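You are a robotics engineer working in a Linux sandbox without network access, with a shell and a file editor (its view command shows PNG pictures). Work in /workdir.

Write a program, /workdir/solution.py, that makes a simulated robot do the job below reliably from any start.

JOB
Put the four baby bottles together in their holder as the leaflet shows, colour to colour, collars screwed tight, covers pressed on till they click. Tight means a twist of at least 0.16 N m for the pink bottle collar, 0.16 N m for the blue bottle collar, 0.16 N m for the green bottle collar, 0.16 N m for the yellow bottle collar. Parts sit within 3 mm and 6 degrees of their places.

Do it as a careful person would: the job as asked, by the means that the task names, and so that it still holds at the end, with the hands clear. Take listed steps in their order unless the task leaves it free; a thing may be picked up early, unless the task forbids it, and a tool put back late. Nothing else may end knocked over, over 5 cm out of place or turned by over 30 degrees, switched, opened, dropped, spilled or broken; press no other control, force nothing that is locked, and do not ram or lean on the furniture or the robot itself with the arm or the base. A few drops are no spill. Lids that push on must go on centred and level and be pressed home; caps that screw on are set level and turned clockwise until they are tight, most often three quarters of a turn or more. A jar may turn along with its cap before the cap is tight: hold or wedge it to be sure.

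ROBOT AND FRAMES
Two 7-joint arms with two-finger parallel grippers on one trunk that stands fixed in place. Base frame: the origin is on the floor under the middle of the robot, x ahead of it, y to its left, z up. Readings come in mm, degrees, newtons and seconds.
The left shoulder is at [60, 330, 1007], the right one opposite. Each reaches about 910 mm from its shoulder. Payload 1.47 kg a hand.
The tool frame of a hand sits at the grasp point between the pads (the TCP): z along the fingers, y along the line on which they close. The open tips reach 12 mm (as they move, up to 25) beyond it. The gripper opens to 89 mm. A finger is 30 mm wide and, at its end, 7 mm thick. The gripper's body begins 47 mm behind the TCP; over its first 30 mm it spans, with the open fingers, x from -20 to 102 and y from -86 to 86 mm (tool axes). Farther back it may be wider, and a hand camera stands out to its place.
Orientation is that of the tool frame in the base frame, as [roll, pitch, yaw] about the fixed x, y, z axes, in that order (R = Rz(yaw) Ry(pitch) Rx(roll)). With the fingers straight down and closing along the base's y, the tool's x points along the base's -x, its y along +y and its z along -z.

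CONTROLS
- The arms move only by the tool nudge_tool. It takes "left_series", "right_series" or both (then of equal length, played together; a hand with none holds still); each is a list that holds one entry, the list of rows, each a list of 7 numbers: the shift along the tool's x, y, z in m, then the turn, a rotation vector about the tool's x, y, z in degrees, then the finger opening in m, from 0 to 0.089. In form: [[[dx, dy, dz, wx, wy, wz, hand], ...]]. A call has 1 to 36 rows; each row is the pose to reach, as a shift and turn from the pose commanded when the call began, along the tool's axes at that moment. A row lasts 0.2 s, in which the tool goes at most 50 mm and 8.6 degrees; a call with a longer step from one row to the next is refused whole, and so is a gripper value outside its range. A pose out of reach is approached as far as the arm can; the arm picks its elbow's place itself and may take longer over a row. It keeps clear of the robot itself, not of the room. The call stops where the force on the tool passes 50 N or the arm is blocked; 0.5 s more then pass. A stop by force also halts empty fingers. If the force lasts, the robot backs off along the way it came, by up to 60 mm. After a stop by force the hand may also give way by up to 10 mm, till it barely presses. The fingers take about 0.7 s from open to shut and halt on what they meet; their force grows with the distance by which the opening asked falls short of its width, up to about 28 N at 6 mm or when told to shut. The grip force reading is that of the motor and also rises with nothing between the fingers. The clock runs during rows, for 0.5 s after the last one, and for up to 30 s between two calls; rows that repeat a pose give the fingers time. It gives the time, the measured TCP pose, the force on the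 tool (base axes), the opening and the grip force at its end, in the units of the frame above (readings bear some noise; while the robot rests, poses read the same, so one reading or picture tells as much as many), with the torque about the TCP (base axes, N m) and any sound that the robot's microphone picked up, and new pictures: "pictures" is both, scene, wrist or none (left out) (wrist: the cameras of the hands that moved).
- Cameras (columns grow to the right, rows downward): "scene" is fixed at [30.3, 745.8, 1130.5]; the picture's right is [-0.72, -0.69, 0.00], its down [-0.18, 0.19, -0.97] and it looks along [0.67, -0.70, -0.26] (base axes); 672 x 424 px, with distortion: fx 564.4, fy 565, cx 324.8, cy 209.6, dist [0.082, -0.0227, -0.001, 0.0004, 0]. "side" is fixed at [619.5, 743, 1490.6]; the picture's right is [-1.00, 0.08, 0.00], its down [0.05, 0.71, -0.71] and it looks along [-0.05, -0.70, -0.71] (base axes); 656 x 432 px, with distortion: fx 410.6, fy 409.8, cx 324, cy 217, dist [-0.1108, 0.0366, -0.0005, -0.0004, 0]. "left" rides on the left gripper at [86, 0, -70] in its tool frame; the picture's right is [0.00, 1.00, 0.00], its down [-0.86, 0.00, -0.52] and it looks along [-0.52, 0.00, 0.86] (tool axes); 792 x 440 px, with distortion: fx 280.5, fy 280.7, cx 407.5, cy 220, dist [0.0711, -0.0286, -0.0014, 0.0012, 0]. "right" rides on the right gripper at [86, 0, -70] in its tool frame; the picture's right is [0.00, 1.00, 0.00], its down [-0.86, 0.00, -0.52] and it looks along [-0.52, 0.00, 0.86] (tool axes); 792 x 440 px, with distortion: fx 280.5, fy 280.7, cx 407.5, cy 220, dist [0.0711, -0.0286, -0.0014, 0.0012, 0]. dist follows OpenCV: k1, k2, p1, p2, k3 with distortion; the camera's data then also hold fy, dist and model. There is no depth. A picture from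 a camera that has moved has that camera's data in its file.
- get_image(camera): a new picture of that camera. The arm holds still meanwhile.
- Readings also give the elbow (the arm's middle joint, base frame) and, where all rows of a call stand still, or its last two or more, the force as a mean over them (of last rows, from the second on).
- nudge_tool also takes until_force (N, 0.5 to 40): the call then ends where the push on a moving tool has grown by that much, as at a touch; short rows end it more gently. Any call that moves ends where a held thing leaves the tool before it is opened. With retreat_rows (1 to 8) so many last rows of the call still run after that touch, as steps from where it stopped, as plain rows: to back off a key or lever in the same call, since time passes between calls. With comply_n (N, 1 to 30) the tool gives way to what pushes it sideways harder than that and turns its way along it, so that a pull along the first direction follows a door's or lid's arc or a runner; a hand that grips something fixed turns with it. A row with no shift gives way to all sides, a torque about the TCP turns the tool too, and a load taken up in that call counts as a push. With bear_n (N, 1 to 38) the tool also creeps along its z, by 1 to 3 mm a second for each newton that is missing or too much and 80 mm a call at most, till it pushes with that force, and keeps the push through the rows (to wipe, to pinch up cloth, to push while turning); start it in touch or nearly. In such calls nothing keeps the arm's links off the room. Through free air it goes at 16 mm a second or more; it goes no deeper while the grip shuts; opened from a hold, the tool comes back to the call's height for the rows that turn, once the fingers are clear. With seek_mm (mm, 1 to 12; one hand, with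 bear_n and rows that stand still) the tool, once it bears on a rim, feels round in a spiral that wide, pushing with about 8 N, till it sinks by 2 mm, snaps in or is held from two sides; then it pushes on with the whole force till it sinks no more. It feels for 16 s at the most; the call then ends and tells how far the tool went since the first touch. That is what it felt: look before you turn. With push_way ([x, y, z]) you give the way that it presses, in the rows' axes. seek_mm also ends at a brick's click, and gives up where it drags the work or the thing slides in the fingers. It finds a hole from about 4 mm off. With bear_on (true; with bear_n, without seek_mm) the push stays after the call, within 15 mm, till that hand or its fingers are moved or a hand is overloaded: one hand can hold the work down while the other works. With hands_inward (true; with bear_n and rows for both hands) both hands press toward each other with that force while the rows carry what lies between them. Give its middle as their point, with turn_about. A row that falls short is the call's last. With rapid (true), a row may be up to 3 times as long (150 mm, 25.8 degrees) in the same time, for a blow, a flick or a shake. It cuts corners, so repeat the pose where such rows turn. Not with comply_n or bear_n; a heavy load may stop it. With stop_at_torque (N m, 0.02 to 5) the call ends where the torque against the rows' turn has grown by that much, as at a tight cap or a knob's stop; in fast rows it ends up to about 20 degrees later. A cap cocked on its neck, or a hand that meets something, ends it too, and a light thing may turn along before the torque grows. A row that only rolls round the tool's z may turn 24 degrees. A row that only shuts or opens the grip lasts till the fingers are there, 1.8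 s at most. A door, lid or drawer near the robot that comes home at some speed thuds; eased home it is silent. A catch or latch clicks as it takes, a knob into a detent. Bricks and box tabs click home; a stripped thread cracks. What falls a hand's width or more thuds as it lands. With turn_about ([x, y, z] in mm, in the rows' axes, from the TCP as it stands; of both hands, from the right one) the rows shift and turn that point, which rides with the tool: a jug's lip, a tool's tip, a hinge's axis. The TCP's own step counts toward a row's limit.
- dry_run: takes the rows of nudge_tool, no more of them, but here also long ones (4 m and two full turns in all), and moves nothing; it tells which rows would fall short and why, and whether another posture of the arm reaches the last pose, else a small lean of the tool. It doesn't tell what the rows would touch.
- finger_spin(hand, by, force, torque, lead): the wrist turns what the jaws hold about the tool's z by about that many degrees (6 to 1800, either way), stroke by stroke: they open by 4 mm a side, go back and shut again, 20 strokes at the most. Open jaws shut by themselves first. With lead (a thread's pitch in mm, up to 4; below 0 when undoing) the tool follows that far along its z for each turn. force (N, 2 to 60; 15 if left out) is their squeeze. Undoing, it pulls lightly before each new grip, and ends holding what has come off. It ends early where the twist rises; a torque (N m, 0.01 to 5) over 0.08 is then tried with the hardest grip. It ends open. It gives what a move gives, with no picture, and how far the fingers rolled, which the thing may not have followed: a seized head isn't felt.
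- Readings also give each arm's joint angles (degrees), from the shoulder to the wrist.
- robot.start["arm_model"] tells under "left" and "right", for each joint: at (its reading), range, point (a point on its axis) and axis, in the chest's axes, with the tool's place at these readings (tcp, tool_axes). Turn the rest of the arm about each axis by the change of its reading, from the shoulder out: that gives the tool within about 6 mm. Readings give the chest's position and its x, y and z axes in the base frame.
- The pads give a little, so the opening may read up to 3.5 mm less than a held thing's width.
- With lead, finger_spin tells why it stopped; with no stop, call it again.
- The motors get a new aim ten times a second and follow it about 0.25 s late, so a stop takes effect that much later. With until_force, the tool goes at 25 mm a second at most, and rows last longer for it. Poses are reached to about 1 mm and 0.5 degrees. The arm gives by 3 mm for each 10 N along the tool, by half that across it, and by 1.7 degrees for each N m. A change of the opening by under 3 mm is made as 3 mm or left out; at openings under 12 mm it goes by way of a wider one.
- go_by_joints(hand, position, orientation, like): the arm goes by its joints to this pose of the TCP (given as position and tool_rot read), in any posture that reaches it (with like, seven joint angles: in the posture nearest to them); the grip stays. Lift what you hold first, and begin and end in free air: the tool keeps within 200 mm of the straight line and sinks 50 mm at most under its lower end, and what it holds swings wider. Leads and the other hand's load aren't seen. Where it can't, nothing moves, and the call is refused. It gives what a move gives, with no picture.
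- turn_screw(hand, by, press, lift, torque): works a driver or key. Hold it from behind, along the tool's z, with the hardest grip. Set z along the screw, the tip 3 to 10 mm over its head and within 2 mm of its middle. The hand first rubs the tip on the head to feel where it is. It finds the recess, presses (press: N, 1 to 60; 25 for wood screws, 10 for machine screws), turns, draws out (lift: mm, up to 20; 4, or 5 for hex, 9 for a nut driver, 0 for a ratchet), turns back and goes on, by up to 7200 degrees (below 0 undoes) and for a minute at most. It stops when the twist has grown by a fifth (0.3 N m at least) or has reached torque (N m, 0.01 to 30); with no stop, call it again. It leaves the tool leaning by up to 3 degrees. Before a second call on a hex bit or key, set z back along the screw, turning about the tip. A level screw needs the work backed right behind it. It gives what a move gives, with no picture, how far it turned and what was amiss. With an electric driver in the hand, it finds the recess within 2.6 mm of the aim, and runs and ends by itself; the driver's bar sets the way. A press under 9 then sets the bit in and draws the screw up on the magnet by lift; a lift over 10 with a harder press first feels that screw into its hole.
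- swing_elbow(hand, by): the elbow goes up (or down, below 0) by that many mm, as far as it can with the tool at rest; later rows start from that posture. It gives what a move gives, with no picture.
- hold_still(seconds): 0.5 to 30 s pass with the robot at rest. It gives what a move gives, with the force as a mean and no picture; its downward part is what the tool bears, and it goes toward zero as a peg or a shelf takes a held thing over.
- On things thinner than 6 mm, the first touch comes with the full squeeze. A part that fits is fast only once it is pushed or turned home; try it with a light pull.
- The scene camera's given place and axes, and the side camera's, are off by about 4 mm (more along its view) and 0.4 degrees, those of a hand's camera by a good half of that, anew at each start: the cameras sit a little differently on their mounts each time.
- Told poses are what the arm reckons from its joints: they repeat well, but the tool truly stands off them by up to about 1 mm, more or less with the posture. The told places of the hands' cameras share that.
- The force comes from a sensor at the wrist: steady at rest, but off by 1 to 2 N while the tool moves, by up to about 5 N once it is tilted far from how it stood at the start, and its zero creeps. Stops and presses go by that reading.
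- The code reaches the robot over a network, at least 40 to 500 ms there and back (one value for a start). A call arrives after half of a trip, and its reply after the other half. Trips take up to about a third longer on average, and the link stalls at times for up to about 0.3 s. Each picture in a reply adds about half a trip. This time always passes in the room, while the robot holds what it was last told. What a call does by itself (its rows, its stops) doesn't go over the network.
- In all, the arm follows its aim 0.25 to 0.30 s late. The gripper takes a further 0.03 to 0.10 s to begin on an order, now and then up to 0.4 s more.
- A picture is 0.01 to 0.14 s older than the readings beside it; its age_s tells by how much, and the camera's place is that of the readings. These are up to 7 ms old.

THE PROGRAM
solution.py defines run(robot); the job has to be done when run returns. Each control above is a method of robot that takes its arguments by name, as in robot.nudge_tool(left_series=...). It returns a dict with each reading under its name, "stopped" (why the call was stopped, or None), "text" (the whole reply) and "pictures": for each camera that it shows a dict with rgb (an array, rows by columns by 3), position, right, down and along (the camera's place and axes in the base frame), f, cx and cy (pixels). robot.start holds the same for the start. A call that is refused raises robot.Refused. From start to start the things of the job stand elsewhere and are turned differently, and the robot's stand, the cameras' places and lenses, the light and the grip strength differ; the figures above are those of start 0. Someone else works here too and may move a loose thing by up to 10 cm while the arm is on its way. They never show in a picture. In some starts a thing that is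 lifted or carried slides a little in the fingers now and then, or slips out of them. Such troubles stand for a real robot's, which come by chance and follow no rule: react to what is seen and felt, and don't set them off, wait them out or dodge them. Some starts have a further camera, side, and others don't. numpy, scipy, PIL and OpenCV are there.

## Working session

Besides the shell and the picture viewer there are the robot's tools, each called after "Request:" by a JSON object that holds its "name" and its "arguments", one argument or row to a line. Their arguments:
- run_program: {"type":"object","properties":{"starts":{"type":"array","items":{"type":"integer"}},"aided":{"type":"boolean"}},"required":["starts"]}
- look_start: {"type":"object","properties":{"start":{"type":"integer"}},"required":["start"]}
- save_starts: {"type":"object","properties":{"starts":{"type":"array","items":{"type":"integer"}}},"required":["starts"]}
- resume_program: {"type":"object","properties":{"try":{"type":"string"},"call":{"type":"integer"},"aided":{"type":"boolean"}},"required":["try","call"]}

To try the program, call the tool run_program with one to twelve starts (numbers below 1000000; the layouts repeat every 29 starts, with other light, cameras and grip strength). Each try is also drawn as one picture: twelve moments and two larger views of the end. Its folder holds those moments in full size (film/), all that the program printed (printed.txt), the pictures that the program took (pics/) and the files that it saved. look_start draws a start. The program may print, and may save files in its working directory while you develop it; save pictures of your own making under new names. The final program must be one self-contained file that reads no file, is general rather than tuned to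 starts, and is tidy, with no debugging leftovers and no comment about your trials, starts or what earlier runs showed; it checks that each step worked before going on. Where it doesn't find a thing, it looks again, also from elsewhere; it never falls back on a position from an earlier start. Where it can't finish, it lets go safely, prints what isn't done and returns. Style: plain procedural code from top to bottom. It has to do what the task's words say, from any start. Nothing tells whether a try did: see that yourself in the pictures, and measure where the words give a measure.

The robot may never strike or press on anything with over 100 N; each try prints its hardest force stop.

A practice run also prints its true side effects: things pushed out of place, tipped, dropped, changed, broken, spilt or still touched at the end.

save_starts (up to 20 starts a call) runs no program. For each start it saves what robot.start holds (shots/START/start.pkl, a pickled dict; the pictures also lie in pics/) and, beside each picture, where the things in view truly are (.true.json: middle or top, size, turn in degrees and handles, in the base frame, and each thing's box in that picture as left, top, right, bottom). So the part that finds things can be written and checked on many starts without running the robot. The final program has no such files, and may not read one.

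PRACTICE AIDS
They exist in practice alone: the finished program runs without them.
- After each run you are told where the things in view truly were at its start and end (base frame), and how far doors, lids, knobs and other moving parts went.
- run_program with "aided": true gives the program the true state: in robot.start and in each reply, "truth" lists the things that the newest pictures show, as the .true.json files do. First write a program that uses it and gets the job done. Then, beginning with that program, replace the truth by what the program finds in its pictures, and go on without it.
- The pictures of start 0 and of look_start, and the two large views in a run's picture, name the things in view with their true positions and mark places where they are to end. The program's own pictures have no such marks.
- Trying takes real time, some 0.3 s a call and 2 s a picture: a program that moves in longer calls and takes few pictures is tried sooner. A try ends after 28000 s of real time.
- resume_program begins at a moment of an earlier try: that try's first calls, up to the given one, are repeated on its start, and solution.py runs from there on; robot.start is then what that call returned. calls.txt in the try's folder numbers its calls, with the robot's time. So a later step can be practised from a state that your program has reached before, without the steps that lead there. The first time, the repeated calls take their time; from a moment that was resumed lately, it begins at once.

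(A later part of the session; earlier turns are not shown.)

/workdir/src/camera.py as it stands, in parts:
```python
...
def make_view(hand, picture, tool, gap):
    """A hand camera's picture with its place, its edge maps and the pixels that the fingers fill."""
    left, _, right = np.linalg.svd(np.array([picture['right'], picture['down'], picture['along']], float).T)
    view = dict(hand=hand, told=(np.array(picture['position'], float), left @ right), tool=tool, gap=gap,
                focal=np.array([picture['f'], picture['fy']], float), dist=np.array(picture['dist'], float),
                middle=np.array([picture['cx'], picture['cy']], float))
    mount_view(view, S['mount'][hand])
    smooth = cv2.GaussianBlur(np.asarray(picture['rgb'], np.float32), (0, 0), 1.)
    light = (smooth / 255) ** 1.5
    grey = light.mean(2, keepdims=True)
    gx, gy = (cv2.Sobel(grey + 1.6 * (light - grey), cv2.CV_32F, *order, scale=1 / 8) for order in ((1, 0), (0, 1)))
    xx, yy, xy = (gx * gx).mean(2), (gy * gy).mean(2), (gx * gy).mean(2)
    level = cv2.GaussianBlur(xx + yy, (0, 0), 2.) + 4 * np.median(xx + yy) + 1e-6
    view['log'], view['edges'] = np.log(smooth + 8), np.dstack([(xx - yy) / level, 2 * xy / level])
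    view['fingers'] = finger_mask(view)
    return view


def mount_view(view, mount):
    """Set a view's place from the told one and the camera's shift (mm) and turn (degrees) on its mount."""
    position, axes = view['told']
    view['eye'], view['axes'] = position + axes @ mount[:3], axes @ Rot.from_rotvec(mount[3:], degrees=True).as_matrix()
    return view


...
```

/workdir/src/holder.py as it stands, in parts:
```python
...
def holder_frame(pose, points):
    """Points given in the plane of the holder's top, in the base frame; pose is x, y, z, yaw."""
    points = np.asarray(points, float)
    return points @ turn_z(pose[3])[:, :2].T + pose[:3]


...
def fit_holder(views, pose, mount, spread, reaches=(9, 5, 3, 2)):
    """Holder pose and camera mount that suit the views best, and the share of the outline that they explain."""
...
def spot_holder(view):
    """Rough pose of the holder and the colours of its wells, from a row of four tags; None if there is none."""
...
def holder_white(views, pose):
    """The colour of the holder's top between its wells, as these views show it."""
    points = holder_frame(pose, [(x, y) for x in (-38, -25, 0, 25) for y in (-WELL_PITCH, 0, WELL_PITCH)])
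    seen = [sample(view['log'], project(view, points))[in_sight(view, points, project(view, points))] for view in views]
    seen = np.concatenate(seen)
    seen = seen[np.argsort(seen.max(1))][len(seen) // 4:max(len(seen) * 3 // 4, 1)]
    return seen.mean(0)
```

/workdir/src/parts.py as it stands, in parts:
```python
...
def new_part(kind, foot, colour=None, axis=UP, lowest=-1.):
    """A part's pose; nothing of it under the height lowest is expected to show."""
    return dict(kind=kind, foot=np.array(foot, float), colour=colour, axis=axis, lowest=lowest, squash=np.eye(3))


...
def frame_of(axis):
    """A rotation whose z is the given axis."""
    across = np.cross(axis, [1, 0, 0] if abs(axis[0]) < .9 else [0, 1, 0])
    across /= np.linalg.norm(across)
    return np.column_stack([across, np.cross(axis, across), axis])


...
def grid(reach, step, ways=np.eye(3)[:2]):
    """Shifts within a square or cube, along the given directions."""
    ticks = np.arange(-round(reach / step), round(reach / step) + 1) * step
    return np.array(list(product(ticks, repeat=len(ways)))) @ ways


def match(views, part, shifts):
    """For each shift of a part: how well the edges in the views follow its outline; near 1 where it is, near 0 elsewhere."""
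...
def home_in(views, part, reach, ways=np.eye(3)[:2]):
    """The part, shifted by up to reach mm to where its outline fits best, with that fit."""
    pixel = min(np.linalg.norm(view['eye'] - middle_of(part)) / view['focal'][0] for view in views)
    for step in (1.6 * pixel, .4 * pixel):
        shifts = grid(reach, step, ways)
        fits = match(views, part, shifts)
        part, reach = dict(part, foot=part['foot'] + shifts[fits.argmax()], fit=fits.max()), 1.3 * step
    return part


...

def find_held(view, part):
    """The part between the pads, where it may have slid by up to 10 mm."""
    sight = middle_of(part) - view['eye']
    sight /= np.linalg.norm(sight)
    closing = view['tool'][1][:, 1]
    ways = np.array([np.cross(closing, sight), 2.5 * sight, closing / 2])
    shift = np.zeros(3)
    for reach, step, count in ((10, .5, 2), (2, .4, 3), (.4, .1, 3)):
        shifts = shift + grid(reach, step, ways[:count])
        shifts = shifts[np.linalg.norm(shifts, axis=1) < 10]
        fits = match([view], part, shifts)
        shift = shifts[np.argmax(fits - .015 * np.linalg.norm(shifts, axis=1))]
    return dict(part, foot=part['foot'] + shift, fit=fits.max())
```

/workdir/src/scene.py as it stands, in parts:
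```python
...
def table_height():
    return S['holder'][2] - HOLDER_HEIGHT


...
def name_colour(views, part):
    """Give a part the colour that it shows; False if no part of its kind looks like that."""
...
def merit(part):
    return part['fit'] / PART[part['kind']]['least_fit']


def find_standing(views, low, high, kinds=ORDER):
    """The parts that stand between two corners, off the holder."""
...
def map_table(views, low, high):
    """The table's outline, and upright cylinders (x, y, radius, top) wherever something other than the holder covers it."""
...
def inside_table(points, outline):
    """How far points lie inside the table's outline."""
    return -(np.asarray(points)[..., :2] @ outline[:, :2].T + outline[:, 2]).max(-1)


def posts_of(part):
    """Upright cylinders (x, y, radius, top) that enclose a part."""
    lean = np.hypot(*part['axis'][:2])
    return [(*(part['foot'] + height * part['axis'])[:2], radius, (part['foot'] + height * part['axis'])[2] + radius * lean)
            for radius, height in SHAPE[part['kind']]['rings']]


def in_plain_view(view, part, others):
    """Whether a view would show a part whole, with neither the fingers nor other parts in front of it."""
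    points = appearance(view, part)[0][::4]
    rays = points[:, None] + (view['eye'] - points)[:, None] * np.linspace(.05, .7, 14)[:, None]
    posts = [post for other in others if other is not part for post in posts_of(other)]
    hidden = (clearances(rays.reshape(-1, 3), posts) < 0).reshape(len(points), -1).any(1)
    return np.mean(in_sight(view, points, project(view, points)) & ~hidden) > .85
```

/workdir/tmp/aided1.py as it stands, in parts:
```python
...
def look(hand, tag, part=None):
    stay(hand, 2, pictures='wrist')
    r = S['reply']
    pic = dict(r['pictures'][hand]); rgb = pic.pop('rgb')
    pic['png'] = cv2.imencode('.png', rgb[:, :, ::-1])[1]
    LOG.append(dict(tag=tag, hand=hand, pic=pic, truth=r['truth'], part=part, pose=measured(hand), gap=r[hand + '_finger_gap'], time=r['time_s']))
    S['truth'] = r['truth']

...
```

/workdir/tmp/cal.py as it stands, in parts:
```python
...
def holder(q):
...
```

```bash
cd /workdir && cat > src/head.py <<'E'
"""Put four baby bottles together in their holder: bottles, vent tubes, teats, collars, covers.

All parts are round, so each is found by laying its outline over the edges in the hand cameras' pictures.
Lengths are in mm, angles in degrees, forces in N and twists in N m.
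"""
from itertools import product

import cv2
import numpy as np
from scipy.ndimage import binary_opening, label, maximum_filter
from scipy.spatial import ConvexHull
from scipy.spatial.transform import Rotation as Rot

S = {}  # what the program knows of the robot and the table
UP = np.array([0., 0., 1.])
HANDS = ('left', 'right')
ORDER = ('bottle', 'vent', 'teat', 'collar', 'cover')
COLOURS = ('pink', 'blue', 'green', 'yellow')

# The arms: lengths that set their reach, the stretch kept in reserve, and how they yield to a downward push (mm per N).
ARM_LENGTH, WRIST_LENGTH, WRIST_OFFSET, RESERVE = 648.9, 246.8, 76., 22.
GIVE, BOW = .9, .09
FREE_HEIGHT = 210.

# Colours as hue angles on the first two tint axes.
TINT_AXES = np.array([[1, -1, 0], [1, 1, -2], [1, 1, 1]]) / np.array([[2 ** .5], [6 ** .5], [3]])
HUE, TEAT_HUE = dict(pink=0, blue=-123, green=161, yellow=82), 73
TAG_STRENGTH = dict(pink=.24, blue=.4, green=.26, yellow=.6)

# The holder, about the middle of its row of wells.
WELL_PITCH, TAG_OFFSET, HOLDER_HEIGHT = 78., 41., 29.5
WELL_PLACES = WELL_PITCH * np.array([1.5, .5, -.5, -1.5])
HOLDER_MIDDLE, HOLDER_HALF = np.array([-7., 0.]), np.array([46., 160.])
CLUTTER_HEIGHT = 64

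# profile: (radius, height, shows as a line); painted: the heights that bear the colour; rings: a coarse hull (radius, height).
SHAPE = dict(
    bottle=dict(painted=(51, 62), rings=[(26, 0), (26, 25), (26, 50), (26, 76), (17.5, 98)],
                profile=[(0, 0, 0), (24, 0, 0), (26, 2.5, 1), (26, 49, 1), (26.6, 64, 1), (25.8, 72, 0), (24.5, 76, 0),
                         (17.3, 81.6, 1), (17.3, 98, 1), (14.7, 98, 1), (0, 98, 0)]),
    vent=dict(painted=(58, 68), rings=[(4, 0), (4, 15), (4, 30), (4, 45), (17, 58), (17, 67)],
              profile=[(0, 0, 0), (4, 0, 1), (4, 53, 0), (14.5, 53, 0), (14.5, 58, 0), (17.2, 58, 1), (17, 66.3, 1),
                       (10.3, 65, 1), (0, 65, 0)]),
    teat=dict(painted=(0, 41), rings=[(14, 0), (17, 5), (12.5, 21), (5.5, 40)],
              profile=[(0, 0, 0), (14, 0, 0), (14, 2.5, 0), (17, 2.5, 0), (17.2, 5, 1), (12.8, 5, 0), (12.5, 13, 0),
                       (11.7, 18, 0), (9.2, 22.5, 0), (5.5, 26, 0), (4.9, 37.2, 1), (3, 39.5, 0), (0, 40, 0)]),
    collar=dict(painted=(0, 25), rings=[(24, 0), (24, 19), (21.5, 24)],
                profile=[(0, 0, 0), (19, 0, 1), (23.7, 0, 1), (23.8, 18.2, 1), (23.3, 18.9, 0), (21.5, 22.2, 0),
                         (20, 24, 1), (13.4, 24.2, 1), (0, 24.2, 0)]),
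    cover=dict(painted=(0, 46), rings=[(24.5, 0), (24, 32), (20, 45)],
               profile=[(0, 0, 0), (21.5, 0, 1), (24.5, 0, 1), (24.2, 7.5, 1), (23.8, 30, 0), (21.8, 36.5, 0),
                        (19.8, 40.7, 1), (12, 44, 0), (0, 45, 0)]))

# stand, seat: height of the foot over the table, when waiting and when put on; lowest: nothing under it shows while it waits;
# least_fit: a poorer outline fit isn't this part; slack: how far it may end from its place, aside and in height.
PART = dict(
    bottle=dict(radius=26, tall=98, stand=0, seat=5, lowest=-1, least_fit=.5, slack=(3, 6), soft=False),
    vent=dict(radius=17, tall=67, stand=10.5, seat=45, lowest=57, least_fit=.6, slack=(2.5, 4), soft=False),
    teat=dict(radius=17, tall=40, stand=0, seat=108, lowest=-1, least_fit=.45, slack=(2.2, 5), soft=True),
    collar=dict(radius=24, tall=24, stand=0, seat=97.5, lowest=-1, least_fit=.72, slack=(3, 2.8), soft=False),
    cover=dict(radius=24.5, tall=45, stand=0, seat=112, lowest=-1, least_fit=.58, slack=(3, 4), soft=True))

# height, inset: where the pads' lowest corners go; width: the part's there; gaps: the openings that tell a good hold.
GRIP = dict(
    bottle=dict(height=42, inset=10, width=52, open=70, gaps=(47, 55)),
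    vent=dict(height=59, inset=7, width=34, open=50, gaps=(29, 37)),
    teat=dict(height=26, inset=10, width=11, open=32, gaps=(4.5, 13)),
    collar=dict(height=2.5, inset=10, width=48, open=64, gaps=(43, 51)),
    cover=dict(height=7, inset=10, width=48.5, open=64, gaps=(35, 51)),
    step=dict(height=19.3, inset=3, width=43, open=58, gaps=(39.5, 44.5)))

# The collars' thread: its pitch, the height of a tight collar's foot, and the twist to feel, with a margin over the 0.16 asked.
THREAD_PITCH, TIGHT_SEAT, TIGHT_TWIST = 3., 92.5, .2
E
cat > src/motion.py <<'E'

# ---------------------------------------------------------------- moving the arms

def turn_z(degrees):
    return Rot.from_euler('z', degrees, degrees=True).as_matrix()


def attitude(yaw, lean):
    """Tool pointing down, its camera toward yaw and its fingers leaning that way."""
    return turn_z(yaw) @ Rot.from_euler('y', -lean, degrees=True).as_matrix() @ np.diag([1., -1., -1.])


def yaw_and_lean(rotation):
    return np.degrees([np.arctan2(rotation[0, 1], -rotation[1, 1]), np.arctan2(rotation[2, 0], -rotation[2, 2])])


def bearing(hand, point):
    """Yaw of the line from a hand's shoulder to a point."""
    dx, dy = point[:2] - S['shoulder'][hand][:2]
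    return np.degrees(np.arctan2(dy, dx))


def spare_reach(hand, position, rotation):
    """By how many mm the arm could still stretch at this pose."""
    wrist = position - WRIST_LENGTH * rotation[:, 2] - S['shoulder'][hand]
    along = wrist @ rotation[:, 2]
    across = np.linalg.norm(wrist - along * rotation[:, 2])
    return ARM_LENGTH - np.hypot(along, across - WRIST_OFFSET)


def within_reach(hand, position, rotation):
    """The position, drawn toward the shoulder where the arm would be nearly straight."""
    inward = -turn_z(bearing(hand, position))[:, 0]
    for _ in range(200):
        if spare_reach(hand, position, rotation) < RESERVE - 8:
            position = position + inward
    return position


def reading(hand, name):
    return np.array(S['reply'][f'{hand}_{name}'], float)


def measured(hand):
    return reading(hand, 'position') - S['bias'][hand], Rot.from_euler('xyz', reading(hand, 'tool_rot'), degrees=True).as_matrix()


def force(hand):
    return reading(hand, 'ft_force') - S['zero'][hand]


def send(hand, rows, **options):
    """Play rows of (position, rotation, opening), given in the base frame, and keep track of the arm's aim."""
    origin, axes = S['aim'][hand]
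    series = [[*map(float, axes.T @ (p - origin) / 1000),
               *map(float, Rot.from_matrix(axes.T @ r).as_rotvec(degrees=True)), float(g) / 1000] for p, r, g in rows]
    if 'bear_n' in options:
        options.update(push_way=[float(v) for v in axes.T @ -UP], bear_n=float(np.clip(options['bear_n'] + S['zero'][hand][2], 1, 38)))
    S['reply'] = S['robot'].nudge_tool(**{f'{hand}_series': [series]}, **options)
    S['heard'] += ' '.join(line for line in S['reply']['text'].lower().split('\n') if line.startswith('heard'))
    position, rotation, S['opening'][hand] = rows[-1]
    here, turned = measured(hand)
    if S['reply']['stopped'] or 'seek_mm' in options:
        position, rotation, S['agreed'][hand] = here, turned, 1
    elif 'bear_n' in options:
        position, S['agreed'][hand] = np.r_[position[:2], here[2] - GIVE * force(hand)[2]], 0
    elif np.linalg.norm(position - origin) > 5 and np.linalg.norm(force(hand)) < 2.5:
        S['agreed'][hand] += 1
        weight = 1 / min(S['agreed'][hand], 6) if np.linalg.norm(here - position) < 6 else 1
        position = position + weight * (here - position)
        rotation = rotation @ Rot.from_rotvec(weight * Rot.from_matrix(rotation.T @ turned).as_rotvec()).as_matrix()
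    S['aim'][hand] = position, rotation
    return not S['reply']['stopped']


def poses_between(start, goal, step):
    """Evenly spaced poses on the straight line after start, up to goal."""
    first, last = yaw_and_lean(start[1]), yaw_and_lean(goal[1])
    count = int(max(np.linalg.norm(goal[0] - start[0]) / step, np.linalg.norm(last - first) / 7.8)) + 1
    return [(start[0] + (goal[0] - start[0]) * t, attitude(*first + (last - first) * t)) for t in np.arange(1, count + 1) / count]


def move(hand, way, opening=None, step=38., settle=0, **options):
    """Go through the poses of way in straight lines; False if the arm was stopped."""
    opening = S['opening'][hand] if opening is None else opening
    corners = [S['aim'][hand]] + [(within_reach(hand, *pose), pose[1]) for pose in way]
    rows = [(*pose, opening) for start, goal in zip(corners, corners[1:]) for pose in poses_between(start, goal, step)]
    rows += rows[-1:] * settle
    while len(rows) > 36:
        if not send(hand, rows[:30], **{name: value for name, value in options.items() if name != 'pictures'}):
            return False
        rows = rows[30:]
    return send(hand, rows, **options)


def stay(hand, count=1, opening=None, **options):
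    opening = S['opening'][hand] if opening is None else opening
    return send(hand, [(*S['aim'][hand], opening)] * count, **options)


def raised(pose, height):
    return pose[0] + height * UP, pose[1]


def way_over(hand, goal):
    """Up to a height that is free of everything on the table, across, and down to a pose."""
    ends = [raised(pose, max(S['free_height'] - pose[0][2], 0)) for pose in (S['aim'][hand], goal)]
    return ends + [goal]


def park(hand):
    move(hand, way_over(hand, (S['shoulder'][hand] * [1, 1.4, 1] + [400, 0, 20], attitude(0, 12))), opening=89)


def use(hand):
    """Make room for one hand by parking the other."""
    if S['busy'] not in (None, hand):
        park(S['busy'])
    S['busy'] = hand


def tip_length(opening):
    """How far the fingertips reach beyond the TCP."""
    return np.sqrt(55 ** 2 - (opening / 2 - 9) ** 2) - 30


def grasp_pose(foot, yaw, lean, grip):
    """Tool pose whose lowest pad corners stand grip['height'] over a part's foot, grip['inset'] short of its axis."""
    rotation = attitude(yaw, lean)
    contact = foot + (grip['height'] + grip['inset'] * np.sin(np.radians(lean))) * UP
    return contact - rotation @ [grip['inset'] - 15, 0, tip_length(grip['width'])], rotation


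def gripper_points(opening):
    """Points on the outline of fingers, links, body and camera, in the tool frame."""
    half, tip = opening / 2, tip_length(opening)
    finger = [(x, half + y, tip - z) for x in (-15, 0, 15) for y, z in ((0, 0), (6.5, 0), (6.5, 20), (8, 40))]
    finger += [(x, half + y, tip - z) for x in (-8, 8) for y, z in ((12.5, 10), (12.5, 25), (15, 42), (32, 59), (49, 76))]
    body = [(x, y, z) for x, z in ((-22, -49), (30, -49)) for y in (0, 25, 50)]
    body += [(x, y, z) for x, z in ((-57, -85), (52, -70), (74, -81), (98, -69), (110, -90)) for y in (0, 20)]
    side = np.array(finger + body, float)
    return np.vstack([side, side * [1, -1, 1]])


def post_distances(points, posts):
    """How far each point is aside of, and above, each of some upright cylinders (x, y, radius, top)."""
    posts = np.array([(0, 0, 0, -1e3), *posts])
    return np.linalg.norm(points[:, None, :2] - posts[:, :2], axis=2) - posts[:, 2], points[:, None, 2] - posts[:, 3]


def clearances(points, posts):
    return np.maximum(*post_distances(points, posts)).min(1)
E
python - <<'E'
s=open('src/camera.py').read()
s=s.replace("told=(np.array(picture['position'], float), left @ right)","told=(np.array(picture['position']) - S['bias'][hand], left @ right)")
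s=s.replace("def mount_view(","""def look(hand, way, **options):
    \"\"\"Go through the poses of way, come to rest and take a picture.\"\"\"
    if not move(hand, way, settle=3, pictures='wrist', **options):
        stay(hand, 2, pictures='wrist')
    S['zero'][hand] = reading(hand, 'ft_force').clip(-4, 4)
    return make_view(hand, S['reply']['pictures'][hand], measured(hand), float(reading(hand, 'finger_gap')))


def look_at(hand, target, distance, turn=0):
    \"\"\"A view of a place from a distance, with the hand turned by some degrees from its natural yaw.\"\"\"
    use(hand)
    for lean in range(20, 41, 2):
        rotation = attitude(bearing(hand, target) + turn, lean)
        if spare_reach(hand, target - distance * rotation[:, 2], rotation) > RESERVE:
            break
    return look(hand, way_over(hand, (target - distance * rotation[:, 2], rotation)), opening=89)


def mount_view(""",1)
open('src/camera.py','w').write(s)
s=open('src/holder.py').read()
s+='''

def feel_holder(hand, pose):
    """The height of the holder's top by a light touch between its middle wells; None if nothing was felt."""
    spot, tips = holder_frame(pose, (-28, 0)), dict(height=0, inset=0, width=16)
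    poses = [grasp_pose(spot, bearing(hand, spot), lean, tips) for lean in range(18, 41, 2)]
    goal = next((p for p in poses if spare_reach(hand, *p) > RESERVE + 10), poses[-1])
    move(hand, [raised(goal, 60), raised(goal, 8)], opening=tips['width'])
    touched = not move(hand, [raised(goal, -8)], step=1.5, until_force=2.5)
    position, rotation = measured(hand)
    height = (position + rotation @ [-15, 0, tip_length(reading(hand, 'finger_gap'))])[2]
    move(hand, [raised(goal, 60)])
    return height if touched else None


def meet_holder(hand):
    """Find the holder with one hand and learn how that hand's camera sits; False if the holder isn't found."""
    places = [S['shoulder'][hand] * [1, across, 1] + [ahead, 0, -260] for ahead in (680, 560, 780) for across in (.4, -.1, 1)]
    for place in ([S['holder'][:3]] if 'holder' in S else []) + places:
        view = look_at(hand, place, 290)
        found = spot_holder(view)
        if found:
            break
    else:
        return False
    pose, S['wells'] = found
    S['free_height'] = pose[2] + FREE_HEIGHT - HOLDER_HEIGHT - 40
    views = [view] + [look_at(hand, pose[:3], 175, turn) for turn in (50, -50, 0)]
    S['free_height'] += 40
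    spread = np.array([9, 9, 9, 3, 1.5, 1.5, 2.5, .25, .25, .25])
    pose, mount, _ = fit_holder(views, pose, np.zeros(6), spread)
    height = feel_holder(hand, pose)
    if height is not None and abs(height - pose[2]) < 6:
        pose[2], spread[2] = height, .05
        pose, mount, _ = fit_holder(views, pose, np.zeros(6), spread)
    S['mount'][hand] = mount
    S['white'][hand] = holder_white([mount_view(view, mount) for view in views], pose)
    S['bias'][hand] = pose[:3] - S.setdefault('holder', pose)[:3]
    S['aim'][hand] = S['aim'][hand][0] - S['bias'][hand], S['aim'][hand][1]
    return True
'''
open('src/holder.py','w').write(s)
s=open('src/parts.py').read()
s=s.replace('''def find_held(view, part):''','''def for_kind(view, kind):
    """The view as it suits a kind of part: for a teat, without the edges that touch neither its colour nor deep shade."""
    if kind != 'teat':
        return view
    tint = (view['log'] - S['white'][view['hand']]) @ TINT_AXES.T
    near = (tint[..., :2] @ turn_z(TEAT_HUE)[:2, 0] > .2) | (tint[..., 2] < -1.5)
    return dict(view, edges=view['edges'] * cv2.dilate(near.astype(np.uint8), np.ones((5, 5), np.uint8))[..., None])


def find_held(view, part):''')
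s=s.replace("        fits = match([view], part, shifts)\n        shift =","        fits = match(views, part, shifts)\n        shift =").replace("    shift = np.zeros(3)\n","    views, shift = [for_kind(view, part['kind'])], np.zeros(3)\n")
open('src/parts.py','w').write(s)
E
cat >> src/scene.py <<'E'


def known_parts():
    return S['loose'] + [part for stack in S['stacks'].values() for part in stack]


def obstacles(without=None, near=None):
    """Everything on the table as upright cylinders, or those within 230 mm of a place."""
    posts = [(*holder_frame(S['holder'], (x, y))[:2], 20, S['holder'][2]) for x in (-35, -7, 22) for y in np.linspace(-143, 143, 13)]
    posts += [post for part in known_parts() if part is not without for post in posts_of(part)]
    posts = np.vstack([posts, S['clutter']])
    return posts if near is None else posts[np.linalg.norm(posts[:, :2] - near[:2], axis=1) < 230]


def seen_again(views, part, reach):
    """The part where the views show it, within reach mm of where it was; None if it isn't there."""
    found = home_in([for_kind(view, part['kind']) for view in views], part, reach)
    if merit(found) > 1 and (part['kind'] != 'teat' or name_colour(views, found)):
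        return found
    return None


def survey():
    """Look over the whole table with both hands and note anew where everything is."""
    middle, views = S['holder'][:3] - HOLDER_HEIGHT * UP, []
    for hand in sorted(HANDS, key=lambda hand: hand != S['busy']):
        side = np.sign(S['shoulder'][hand][1])
        for ahead, aside, turn in ((10, 90, 0), (-10, 290, 0), (-130, 290, 15), (-130, 60, -15)):
            views.append(look_at(hand, middle + [ahead, side * aside, 0], 290, side * turn))
    low, high = middle[:2] - [320, 500], middle[:2] + [190, 500]
    S['outline'], clutter = map_table(views, low, high)
    for stack in S['stacks'].values():
        while stack and not seen_again(views, stack[-1], 5):
            stack.pop()
    S['loose'] = []
    wanted = missing_parts()
    for part in find_standing(views, np.maximum(low, clutter_low(low)), high, {kind for kind, _ in wanted}):
        if (part['kind'], part['colour']) in wanted and inside_table(part['foot'], S['outline']) > 0:
            wanted.remove((part['kind'], part['colour']))
            S['loose'].append(part)
    for part in S['loose']:
        if part['kind'] != 'vent':
            clutter = clutter[np.linalg.norm(clutter[:, :2] - part['foot'][:2], axis=1) > PART[part['kind']]['radius'] + 10]
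    S['clutter'], S['fresh'] = clutter, True


def missing_parts():
    """Kind and colour of each part that isn't put on yet; vents and teats have no colour."""
    return [(kind, None if kind in ('vent', 'teat') else colour) for colour, stack in S['stacks'].items() for kind in ORDER[len(stack):]]
E
sed -i 's/np.maximum(low, clutter_low(low))/low/' src/scene.py
cat > src/handle.py <<'E'

# ---------------------------------------------------------------- taking and leaving parts

def room_at(pose, opening, posts):
    """How freely the open hand stands at a pose: 0 with room to spare, less when it is tight, -inf where it would touch."""
    spaces = clearances(gripper_points(opening) @ pose[1].T + pose[0], posts)
    return -np.sum(np.maximum(1 - spaces / 10, 0) ** 2) if spaces.min() > .5 else -np.inf


def best_yaw(hand, foot, lean, grip, posts):
    """The worth and the yaw of the best grasp at foot that the arm can also lift over everything."""
    options = [(-np.inf, 0)]
    for turn in (0, 15, -15, 30, -30, 45, -45, 60, -60, 75, -75, 90, -90):
        pose = grasp_pose(foot, bearing(hand, foot) + turn, lean, grip)
        top = raised(pose, max(S['tallest'] + 10 - foot[2], 0))
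        if max(options)[0] < -abs(turn) / 40 and min(spare_reach(hand, *pose), spare_reach(hand, *top)) > RESERVE:
            options.append((room_at(pose, grip['open'], posts) - abs(turn) / 40, bearing(hand, foot) + turn))
    return max(options)


def plan_move(part, goal):
    """The best hand, lean and yaws to take a standing part and leave it with its foot at goal; None if there is no way."""
    S['tallest'] = obstacles()[:, 3].max()
    ends = [(foot, obstacles(part, foot)) for foot in (part['foot'], goal)]
    plans = []
    for hand, lean in product(HANDS, range(14, 43, 2)):
        (first, take_yaw), (last, leave_yaw) = (best_yaw(hand, foot, lean, GRIP[part['kind']], posts) for foot, posts in ends)
        worth = first + last - lean / 10 - .3 * (hand != S['busy']) - np.linalg.norm(goal - part['foot']) / 400
        plans.append(dict(worth=worth, part=part, goal=goal, hand=hand, lean=lean, take_yaw=take_yaw, leave_yaw=leave_yaw))
    best = max(plans, key=lambda plan: plan['worth'])
    return best if best['worth'] > -np.inf else None


def neighbours_in_place(view, part):
    """Whether the loose parts round a part are still where they were, as far as the view shows them."""
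    return all(seen_again([view], other, 6) for other in S['loose']
               if other is not part and np.linalg.norm((other['foot'] - part['foot'])[:2]) < 190 and in_plain_view(view, other, known_parts()))


def forget(part):
    for parts in (S['loose'], *S['stacks'].values()):
        parts[:] = [other for other in parts if other is not part]


def holding(hand, grip):
    return grip['gaps'][0] < reading(hand, 'finger_gap') < grip['gaps'][1]


def in_tool_frame(hand, part):
    """A part that the pads have centred between them, in the tool's frame."""
    position, rotation = measured(hand)
    axis = part['axis'] @ rotation * [1, 0, 1]
    return dict(part, foot=(part['foot'] - position) @ rotation * [1, 0, 1], axis=axis / np.linalg.norm(axis))


def in_base_frame(hand, load):
    """The part in the hand, squashed as the grip squashes it."""
    position, rotation = measured(hand)
    dent = 1 - reading(hand, 'finger_gap') / GRIP[load['kind']]['width'] if PART[load['kind']]['soft'] else 0
    return dict(load, foot=position + rotation @ load['foot'], axis=rotation @ load['axis'],
                squash=np.eye(3) - dent * np.outer(rotation[:, 1], rotation[:, 1]))


def take(hand, part, pose_for, grip):
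    """Grip a part after two looks at it, pose_for giving the grasp pose. Returns it in the tool's frame, or None."""
    pose = pose_for(part)
    view = look(hand, way_over(hand, pose)[:2], opening=89)
    found = seen_again([view], part, 12)
    if not found or not (S['fresh'] or neighbours_in_place(view, part)):
        return None
    S['fresh'], pose = False, pose_for(found)
    over = max(post[3] for post in posts_of(found)) + 14 - (gripper_points(grip['width']) @ pose[1].T + pose[0])[:, 2].min()
    stay(hand, opening=grip['open'])
    view = look(hand, [raised(pose, over)])
    if in_plain_view(view, part, known_parts()):
        found = seen_again([view], found, 10)
    if not found:
        return None
    pose = pose_for(found)
    if np.linalg.norm((pose[0] - S['aim'][hand][0])[:2]) > 1.5:
        move(hand, [raised(pose, over)])
    if not move(hand, [pose], step=8, until_force=6) and measured(hand)[0][2] > pose[0][2] + 3:
        return None
    stay(hand, opening=0)
    if not holding(hand, grip):
        stay(hand, opening=grip['open'])
        return None
    forget(part)
    return in_tool_frame(hand, found)


def rise_needed(pose, load, posts):
    """How much higher than at a pose the hand has to be, to keep itself and its load 8 mm from everything."""
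    circle = np.array([[0, 0, 0]] + [turn_z(angle)[:, 0] for angle in range(0, 360, 30)])
    hull = np.concatenate([circle * radius + height * UP for radius, height in SHAPE[load['kind']]['rings']])
    points = np.vstack([gripper_points(GRIP[load['kind']]['width']), hull @ frame_of(load['axis']).T + load['foot']]) @ pose[1].T + pose[0]
    aside, above = post_distances(points, posts)
    return max(0, 8 - min(above[aside < 8].min(initial=8), points[:, 2].min() - table_height()))


def carry_way(hand, load, goal):
    """Poses from the hand to over a goal pose, on a straight line that is arched over what stands in the way."""
    poses, posts = [S['aim'][hand]] + poses_between(S['aim'][hand], goal, 14), obstacles()
    heights = maximum_filter(np.array([pose[0][2] + rise_needed(pose, load, posts) for pose in poses]), 3)
    heights = np.minimum(np.maximum.accumulate(heights), np.maximum.accumulate(heights[::-1])[::-1])
    for i in range(len(heights) - 2, -1, -1):
        heights[i] = max(heights[i], heights[i + 1] - 14)
    return [raised(pose, height - pose[0][2]) for pose, height in zip(poses, heights)]


def pose_with(load, foot, rotation):
    """The tool pose that puts the load's foot at a place."""
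    return foot - rotation @ load['foot'], rotation


def hover_over(load, foot, rotation):
    pose = pose_with(load, foot, rotation)
    return raised(pose, rise_needed(pose, load, obstacles()))


def bring_near(hand, load, foot, rotation, grip):
    """Carry the load to just short of a place and see how it now sits in the fingers. Returns it and the view, or None if it is lost."""
    hover = hover_over(load, foot, rotation)
    short = hover[0] - 40 * turn_z(bearing(hand, foot))[:, 0], rotation
    for _ in range(2):
        view = look(hand, carry_way(hand, load, short), step=25)
        if not holding(hand, grip):
            return None, view
        if np.linalg.norm((measured(hand)[0] - short[0])[:2]) < 15:
            break
        move(hand, way_over(hand, short)[:2], step=25)
    found = find_held(view, in_base_frame(hand, load))
    return (in_tool_frame(hand, found) if merit(found) > .8 else load), view


def lower(hand, load, foot, rotation):
    """Let the load down over a place till it touches. Returns by how much it then stands too high; -inf with no touch."""
    pose = pose_with(load, foot, rotation)
    move(hand, carry_way(hand, load, hover_over(load, foot, rotation)), step=25)
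    if np.linalg.norm((measured(hand)[0] - pose[0])[:2]) > 5 or move(hand, [raised(pose, -7)], step=4, until_force=3):
        return -np.inf
    return measured(hand)[0][2] - pose[0][2]


def seat_load(hand, load, foot, rotation):
    """Let the load into its seat, feeling for it if it stops on a rim; False if it doesn't get there."""
    high = lower(hand, load, foot, rotation)
    slack = PART[load['kind']]['slack'][1]
    if high > .7 * slack and load['kind'] != 'teat' and holding(hand, GRIP[load['kind']]):
        stay(hand, 3, bear_n=7, seek_mm=5)
        high = measured(hand)[0][2] - pose_with(load, foot, rotation)[0][2]
    return -6 < high < slack and holding(hand, GRIP[load['kind']])


def let_go(hand, grip, part):
    """Open the fingers, rise, and look for the part that they held; None if it isn't about there."""
    stay(hand, opening=grip['open'])
    view = look(hand, [raised(S['aim'][hand], PART[part['kind']]['tall'] - grip['height'] + 44)])
    return seen_again([view], part, 12)


def free_spots(radius):
    """Places on the table with that much room round them, the roomiest and most central first."""
    spots = S['holder'][:3] - [140, 0, HOLDER_HEIGHT] + grid(400, 20)
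    spots = spots[(inside_table(spots, S['outline']) > radius + 10) & (spots[:, 0] < S['holder'][0] + 40)]
    room = post_distances(spots, obstacles())[0].min(1)
    order = np.argsort(np.abs(spots[:, 1]) / 12 - np.minimum(room, radius + 30))
    return spots[order][room[order] > radius]


def put_aside(hand, load):
    """Stand the load on a free place of the table, with the hand leaning as it does."""
    grip, lean = GRIP[load['kind']], yaw_and_lean(S['aim'][hand][1])[1]
    for spot in free_spots(PART[load['kind']]['radius'] + 8)[:60]:
        worth, yaw = best_yaw(hand, spot, lean, grip, obstacles(near=spot))
        if worth > -np.inf:
            lower(hand, load, spot, attitude(yaw, lean))
            break
    stay(hand, opening=grip['open'])
E
cat > src/fasten.py <<'E'

# ---------------------------------------------------------------- screwing and pressing

def bear(hand, foot, yaws, grip, push, **options):
    """Push down with the grip on the upright line through foot while turning through yaws; False if the arm was stopped.

    The arm bows outward under a push, so it aims inward by a part of that."""
    height, lean = S['aim'][hand][0][2], yaw_and_lean(S['aim'][hand][1])[1]
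    centre = foot - BOW * push * turn_z(bearing(hand, foot))[:, 0]
    poses = [grasp_pose(centre, yaw, lean, grip) for yaw in yaws]
    return send(hand, [(np.r_[position[:2], height], rotation, 0) for position, rotation in poses], bear_n=push, **options)


def ease(hand, foot, grip):
    """Take the push off and bring the bottle upright again."""
    for _ in range(2):
        if bear(hand, foot, [yaw_and_lean(S['aim'][hand][1])[0]] * 7, grip, 1):
            break


def twist(hand, foot, rest):
    """The twist that holds the hand back from turning clockwise about the upright line through foot."""
    return (reading(hand, 'ft_torque') - rest + np.cross(measured(hand)[0] - foot, force(hand)) / 1000)[2]


def stroke(hand, foot, yaws, lean, grip, push):
    """Grip the collar at the first yaw and turn it, pushing down, through the others.

    Returns the opening of the grip and the twists felt at the yaws reached."""
    swing = np.linspace(yaw_and_lean(S['aim'][hand][1])[0], yaws[0], 13)
    move(hand, [grasp_pose(foot + 1.5 * UP, yaw, lean, grip) for yaw in swing] + [grasp_pose(foot, yaws[0], lean, grip)], opening=grip['open'])
    rest, twists = reading(hand, 'ft_torque'), []
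    S['zero'][hand] = reading(hand, 'ft_force').clip(-4, 4)
    stay(hand, opening=0)
    gap = reading(hand, 'finger_gap')
    if holding(hand, grip):
        if bear(hand, foot, [yaws[0]] * (4 + int(push / 7)), grip, push):
            for start, end in zip(yaws, yaws[1:]):
                if not holding(hand, grip) or not bear(hand, foot, np.linspace(start, end, int((start - end) / 6) + 2)[1:], grip, push):
                    break
                twists.append(twist(hand, foot, rest))
        gap = reading(hand, 'finger_gap')
        ease(hand, foot, grip)
    stay(hand, opening=grip['open'])
    return gap, twists


def screw_tight(collar):
    """Turn a collar down and tighten it, while a push on it keeps its bottle from turning in the well."""
    foot, span = collar['foot'].copy(), 44

    def reaches(hand, lean):
        poses = [grasp_pose(foot, bearing(hand, foot) + turn, lean, GRIP['step']) for turn in (-span, 0, span)]
        return min(spare_reach(hand, *pose) for pose in poses) > RESERVE

    lean, _, hand = min(((lean, hand != S['busy'], hand) for hand, lean in product(HANDS, range(20, 41, 2)) if reaches(hand, lean)),
                        default=(40, 0, S['busy']))
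    use(hand)
    yaws = bearing(hand, foot) + np.linspace(span, -span, 5)
    move(hand, way_over(hand, raised(grasp_pose(foot, yaws[0], lean, GRIP['collar']), 45)), opening=GRIP['collar']['open'])
    move(hand, [grasp_pose(foot, yaws[0], lean, GRIP['collar'])], step=8, until_force=8)
    tight_height = table_height() + TIGHT_SEAT
    while foot[2] > tight_height + .8:
        _, twists = stroke(hand, foot + 2 * UP, yaws[::4], lean, GRIP['collar'], 12)
        foot[2] -= THREAD_PITCH * 2 * span / 360
        if twists and twists[-1] > .08:
            break
    foot[2], push, felt = tight_height, 31, []
    for _ in range(10):
        gap, twists = stroke(hand, foot, yaws, lean, GRIP['step'], push)
        felt += [value for value in twists if value > TIGHT_TWIST]
        if len(felt) >= 2:
            break
        if gap > GRIP['step']['gaps'][1]:
            foot[2] = min(foot[2] + 1.1, tight_height + 5)
        elif gap < GRIP['step']['gaps'][0]:
            foot[2] = max(foot[2] - 1.1, tight_height - 3)
        elif len(twists) < 4:
            push = max(push - 2, 25)
    collar['foot'] = np.r_[foot[:2], tight_height]
    return len(felt) >= 2, let_go(hand, GRIP['step'], collar)


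def press_on(hand, foot):
    """Push the cover in the hand home, harder each time till it clicks."""
    for push in (20, 27, 34):
        if not clicked():
            bear(hand, foot, [yaw_and_lean(S['aim'][hand][1])[0]] * 10, GRIP['cover'], push)
    ease(hand, foot, GRIP['cover'])
    return clicked()


def clicked():
    return 'snap' in S['heard'] or 'click' in S['heard']
E
cat > src/main.py <<'E'

# ---------------------------------------------------------------- the job

def seat_for(kind, colour):
    """Where a part's foot belongs: over the middle of its well, or over the bottle as it stands there."""
    stack = S['stacks'][colour]
    middle = stack[0]['foot'] if stack else holder_frame(S['holder'], (0, WELL_PLACES[S['wells'].index(colour)]))
    return np.r_[middle[:2], table_height() + PART[kind]['seat']]


def best_plan(parts, goal):
    plans = [plan for plan in (plan_move(part, goal) for part in parts) if plan]
    return max(plans, key=lambda plan: plan['worth'], default=None)


def plan_step(kind, colour):
    """A move that puts the next part on a bottle; a vent may come from a bottle that the other arm can serve anew."""
    parts = [part for part in S['loose'] if part['kind'] == kind and part['colour'] in (None, colour)]
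    plan = best_plan(parts, seat_for(kind, colour))
    if plan is None and kind == 'vent':
        lent = [stack[-1] for other, stack in S['stacks'].items() if len(stack) == 2]
        plan = best_plan(lent, seat_for(kind, colour)) if parts else None
    return plan


def put_on(plan, colour):
    """Carry out a move onto a bottle and check it. False if the table may now be otherwise than noted."""
    hand, part, goal, stack = plan['hand'], plan['part'], plan['goal'], S['stacks'][colour]
    kind, rotation = part['kind'], attitude(plan['leave_yaw'], plan['lean'])
    grip = GRIP[kind]
    use(hand)
    load = take(hand, part, lambda found: grasp_pose(found['foot'], plan['take_yaw'], plan['lean'], grip), grip)
    if load is None:
        return False
    for _ in range(3):
        load, view = bring_near(hand, load, goal, rotation, grip)
        if load is None:
            return False
        if kind == 'collar' and not seen_again([view], stack[-1], 5):
            put_aside(hand, load)
            return False
        S['heard'] = ''
        if seat_load(hand, load, goal, rotation):
            break
    else:
        if kind != 'vent':
            put_aside(hand, load)
            return False
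        lower(hand, load, goal, rotation)
    if kind == 'cover':
        S['fast'][kind, colour] = press_on(hand, goal)
    found = let_go(hand, grip, new_part(kind, goal, part['colour'], lowest=dict(bottle=25, vent=57, teat=2).get(kind, -1)))
    if found is None:
        return False
    if np.linalg.norm(found['foot'] - goal) > PART[kind]['slack'][0]:
        S['loose'].append(found)
        return True
    stack.append(found)
    if kind == 'collar':
        S['fast'][kind, colour], seen = screw_tight(found)
        return seen is not None
    return True


def open_steps():
    """The next step of each unfinished bottle, in the leaflet's order; of one kind, the bottle farthest from those parts first."""
    def distance(kind, colour):
        return sum(np.linalg.norm(part['foot'] - seat_for(kind, colour)) for part in S['loose'] if part['kind'] == kind)

    steps = [(ORDER[len(stack)], colour) for colour, stack in S['stacks'].items() if len(stack) < len(ORDER)]
    return sorted((step for step in steps if S['tries'].get(step, 0) < 5), key=lambda step: (ORDER.index(step[0]), -distance(*step)))


def assemble():
    survey()
    while open_steps():
        steps = [step for step in open_steps() if step[0] == open_steps()[0][0]]
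        step, plan = next(((step, plan) for step in steps for plan in [plan_step(*step)] if plan), (steps[0], None))
        S['tries'][step] = S['tries'].get(step, 0) + (1 if plan else 2)
        if not (plan and put_on(plan, step[1])):
            survey()


def report():
    undone = [f'{colour} bottle: {", ".join(ORDER[len(stack):])} not put on' for colour, stack in S['stacks'].items() if len(stack) < len(ORDER)]
    undone += [f'{colour} {kind}: not known to be {"tight" if kind == "collar" else "clicked home"}' for (kind, colour), fast in S['fast'].items() if not fast]
    print('Not done - ' + '; '.join(undone) if undone else 'All four bottles are put together.')


def run(robot):
    S.clear()
    S.update(robot=robot, reply=robot.start, heard='', busy=None, aim={}, white={}, shoulder={}, tries={}, fast={}, loose=[],
             stacks={colour: [] for colour in COLOURS}, opening=dict.fromkeys(HANDS, 89), agreed=dict.fromkeys(HANDS, 1),
             bias=dict.fromkeys(HANDS, np.zeros(3)), zero=dict.fromkeys(HANDS, np.zeros(3)), mount=dict.fromkeys(HANDS, np.zeros(6)))
    for hand, side in zip(HANDS, (1, -1)):
        S['shoulder'][hand] = np.array([60., 330 * side, 1007])
        home = S['shoulder'][hand] * [1, 1.2, 1] + [440, 0, 20]
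        orientation = Rot.from_matrix(attitude(0, 12)).as_euler('xyz', degrees=True)
        S['reply'] = robot.go_by_joints(hand=hand, position=home.tolist(), orientation=orientation.tolist(), like=[0, 0, 0, 120, 0, 50, 0])
        S['aim'][hand], S['free_height'] = measured(hand), home[2] - 40
    if all(meet_holder(hand) for hand in HANDS):
        assemble()
    if S['busy']:
        park(S['busy'])
    report()
E
cat > src/debug.py <<'E'

import pickle as _pickle, time as _time
_LOG = []
def _short(x):
    if isinstance(x, dict):
        if 'worth' in x: return 'plan %s %s %s w%.1f lean %d yaw %.0f %.0f' % (x['hand'], _short(x['part']), _short(x['goal']), x['worth'], x['lean'], x['take_yaw'], x['leave_yaw'])
        if 'kind' in x: return '%s/%s%s%s%s' % (x['kind'], (x['colour'] or '')[:2], _short(x['foot']), '' if x['axis'][2] > .999 else 'ax' + _short(x['axis'] * 10), ' f%.2f' % x['fit'] if 'fit' in x else '')
        return '{}'
    if isinstance(x, np.ndarray): return '(' + ' '.join('%.1f' % v for v in x.ravel()[:6]) + ')' if x.ndim else '%.1f' % x
    if isinstance(x, (list, tuple)): return '[' + ', '.join(_short(v) for v in x[:6]) + ']'
    if isinstance(x, float): return '%.2f' % x
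    return str(x)
def _true(part):
    names = dict(bottle='baby bottle', vent='vent', teat='bottle teat', collar='collar', cover='cover')
    ts = [t for t in S.get('truth', []) if names[part['kind']] in t['name'] and (part['colour'] or '') in t['name']]
    if not ts: return ''
    mid = part['foot'] + part['axis'] * PART[part['kind']]['tall'] / 2
    t = min(ts, key=lambda t: np.linalg.norm(t['centre'] - mid))
    return ' T%s t%s' % (_short(mid - t['centre']), t['tilt'])
def _trace(name, args=(), hand=True):
    f = globals()[name]
    def g(*a, **k):
        r = f(*a, **k); h = S['busy'] or 'left'
        extra = ' gap %.1f F%s' % (reading(h, 'finger_gap'), _short(force(h))) if hand else ''
        out = r[0] if name == 'bring_near' else r
        if isinstance(out, dict) and 'kind' in out: extra += _true(in_base_frame(h, out) if name in ('take', 'bring_near') else out)
        print('%d %.0f' % (S.get('calls', 0), S['reply']['time_s']), name, *[_short(a[i]) for i in args], '->', _short(out) + extra, S['heard'][-30:] if name in ('press_on', 'seat_load', 'screw_tight') else '', flush=True)
        return r
    globals()[name] = g
for _n, _a, _h in (('feel_holder', (0,), 1), ('plan_step', (0, 1), 0), ('take', (), 1), ('bring_near', (), 1), ('lower', (), 1), ('seat_load', (), 1), ('let_go', (), 0), ('neighbours_in_place', (), 0),
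                   ('stroke', (1, 3, 5), 0), ('screw_tight', (), 0), ('press_on', (), 1), ('put_aside', (), 0), ('put_on', (), 0)):
    _trace(_n, _a, _h)
_send, _make_view, _survey, _run, _seen_again = send, make_view, survey, run, seen_again
def send(hand, rows, **o):
    r = _send(hand, rows, **o); S['calls'] = S.get('calls', 2) + 1
    if S['reply'].get('truth'): S['truth'] = S['reply']['truth']
    st = S['reply']['stopped']
    if st and not ('until_force' in o and 'force on the tool changed' in st): print('   STOP', S['calls'], st[:150], _short(measured(hand)[0]), _short(force(hand)), S['heard'][-40:])
    return r
def make_view(hand, picture, tool, gap):
    import sys
    pic = dict(picture); pic['png'] = cv2.imencode('.png', np.asarray(pic.pop('rgb'))[:, :, ::-1])[1]
    v = _make_view(hand, picture, tool, gap); v['n'] = len(_LOG)
    _LOG.append(dict(tag=sys._getframe(2).f_code.co_name + '/' + sys._getframe(3).f_code.co_name, hand=hand, pic=pic, truth=S['reply'].get('truth'), pose=tool, gap=gap, time=S['reply']['time_s'], call=S.get('calls'),
                     state=_pickle.dumps({k: v for k, v in S.items() if k not in ('robot', 'reply', 'truth')})))
    return v
def seen_again(views, part, reach):
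    r = _seen_again(views, part, reach)
    if r is None: print('   UNSEEN pic', views[0]['n'], _short(part), '->', _short(home_in([for_kind(v, part['kind']) for v in views], part, reach)))
    return r
def survey():
    t = _time.process_time(); _survey()
    print('%d %.0f' % (S['calls'], S['reply']['time_s']), 'SURVEY pic', len(_LOG), 'cpu %.0f' % (_time.process_time() - t), len(S['loose']), 'loose of', len(missing_parts()), {c: len(s) for c, s in S['stacks'].items()}, 'holder', _short(S['holder']), 'bias', _short(S['bias']['right']))
    print('   ', *[_short(p) for p in sorted(S['loose'], key=lambda p: ORDER.index(p['kind']))])
def run(robot):
    try: _run(robot)
    finally: _pickle.dump(_LOG, open('log.pkl', 'wb'))
E
cat > src/build.sh <<'E'
#!/bin/sh
# build.sh [debug]
cd /workdir/src
out=../solution.py
cat head.py > $out
for f in motion camera holder parts scene handle fasten rescue main "$@"; do [ -f $f.py ] && { echo >> $out; cat $f.py >> $out; }; done
cd .. && python -c "import solution" && wc -l solution.py
E
chmod +x src/build.sh; src/build.sh debug; python -c "
import pickle;s=pickle.load(open('shots/3/start.pkl','rb'));print([k for k in s]);print(s['arm_model']['left'].keys() if isinstance(s['arm_model']['left'],dict) else '', str(s['arm_model']['left'])[:600])"
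```

```text
1169 solution.py
['stopped', 'text', 'time_s', 'left_position', 'left_tool_rot', 'left_ft_force', 'left_ft_torque', 'left_finger_gap', 'left_grip_force', 'left_joint angles', 'left_elbow', 'right_position', 'right_tool_rot', 'right_ft_force', 'right_ft_torque', 'right_finger_gap', 'right_grip_force', 'right_joint angles', 'right_elbow', 'chest position', 'chest axes', 'pictures', 'arm_model']
dict_keys(['at', 'range', 'point', 'axis', 'slides', 'tcp', 'tool_axes']) {'at': [83.24, -34.3, -61.34, 123.59, -30.64, 76.53, -145.36], 'range': [[-175.0, 175.0], [-116.0, 118.0], [-175.0, 175.0], [-3.0, 181.0], [-175.0, 175.0], [-95.0, 178.0], [-175.0, 175.0]], 'point': [[60.0, 330.0, 0.0], [60.0, 330.0, 0.0], [40.6, 494.0, 242.0], [88.8, 478.7, 256.2], [398.3, 313.6, 241.7], [398.3, 313.6, 241.7], [461.1, 270.5, 144.8]], 'axis': [[0.0, 0.0, -1.0], [0.993, 0.1177, 0.0], [0.0663, -0.5597, -0.8261], [0.391, 0.7763, -0.4945], [-0.8014, 0.5514, 0.2318], [0.5671, 0.8237, 0.0014], [-0.0018, -0.0005, 1.0]], 'slides': [False, False, False, False, False, False, False], 'tc
```

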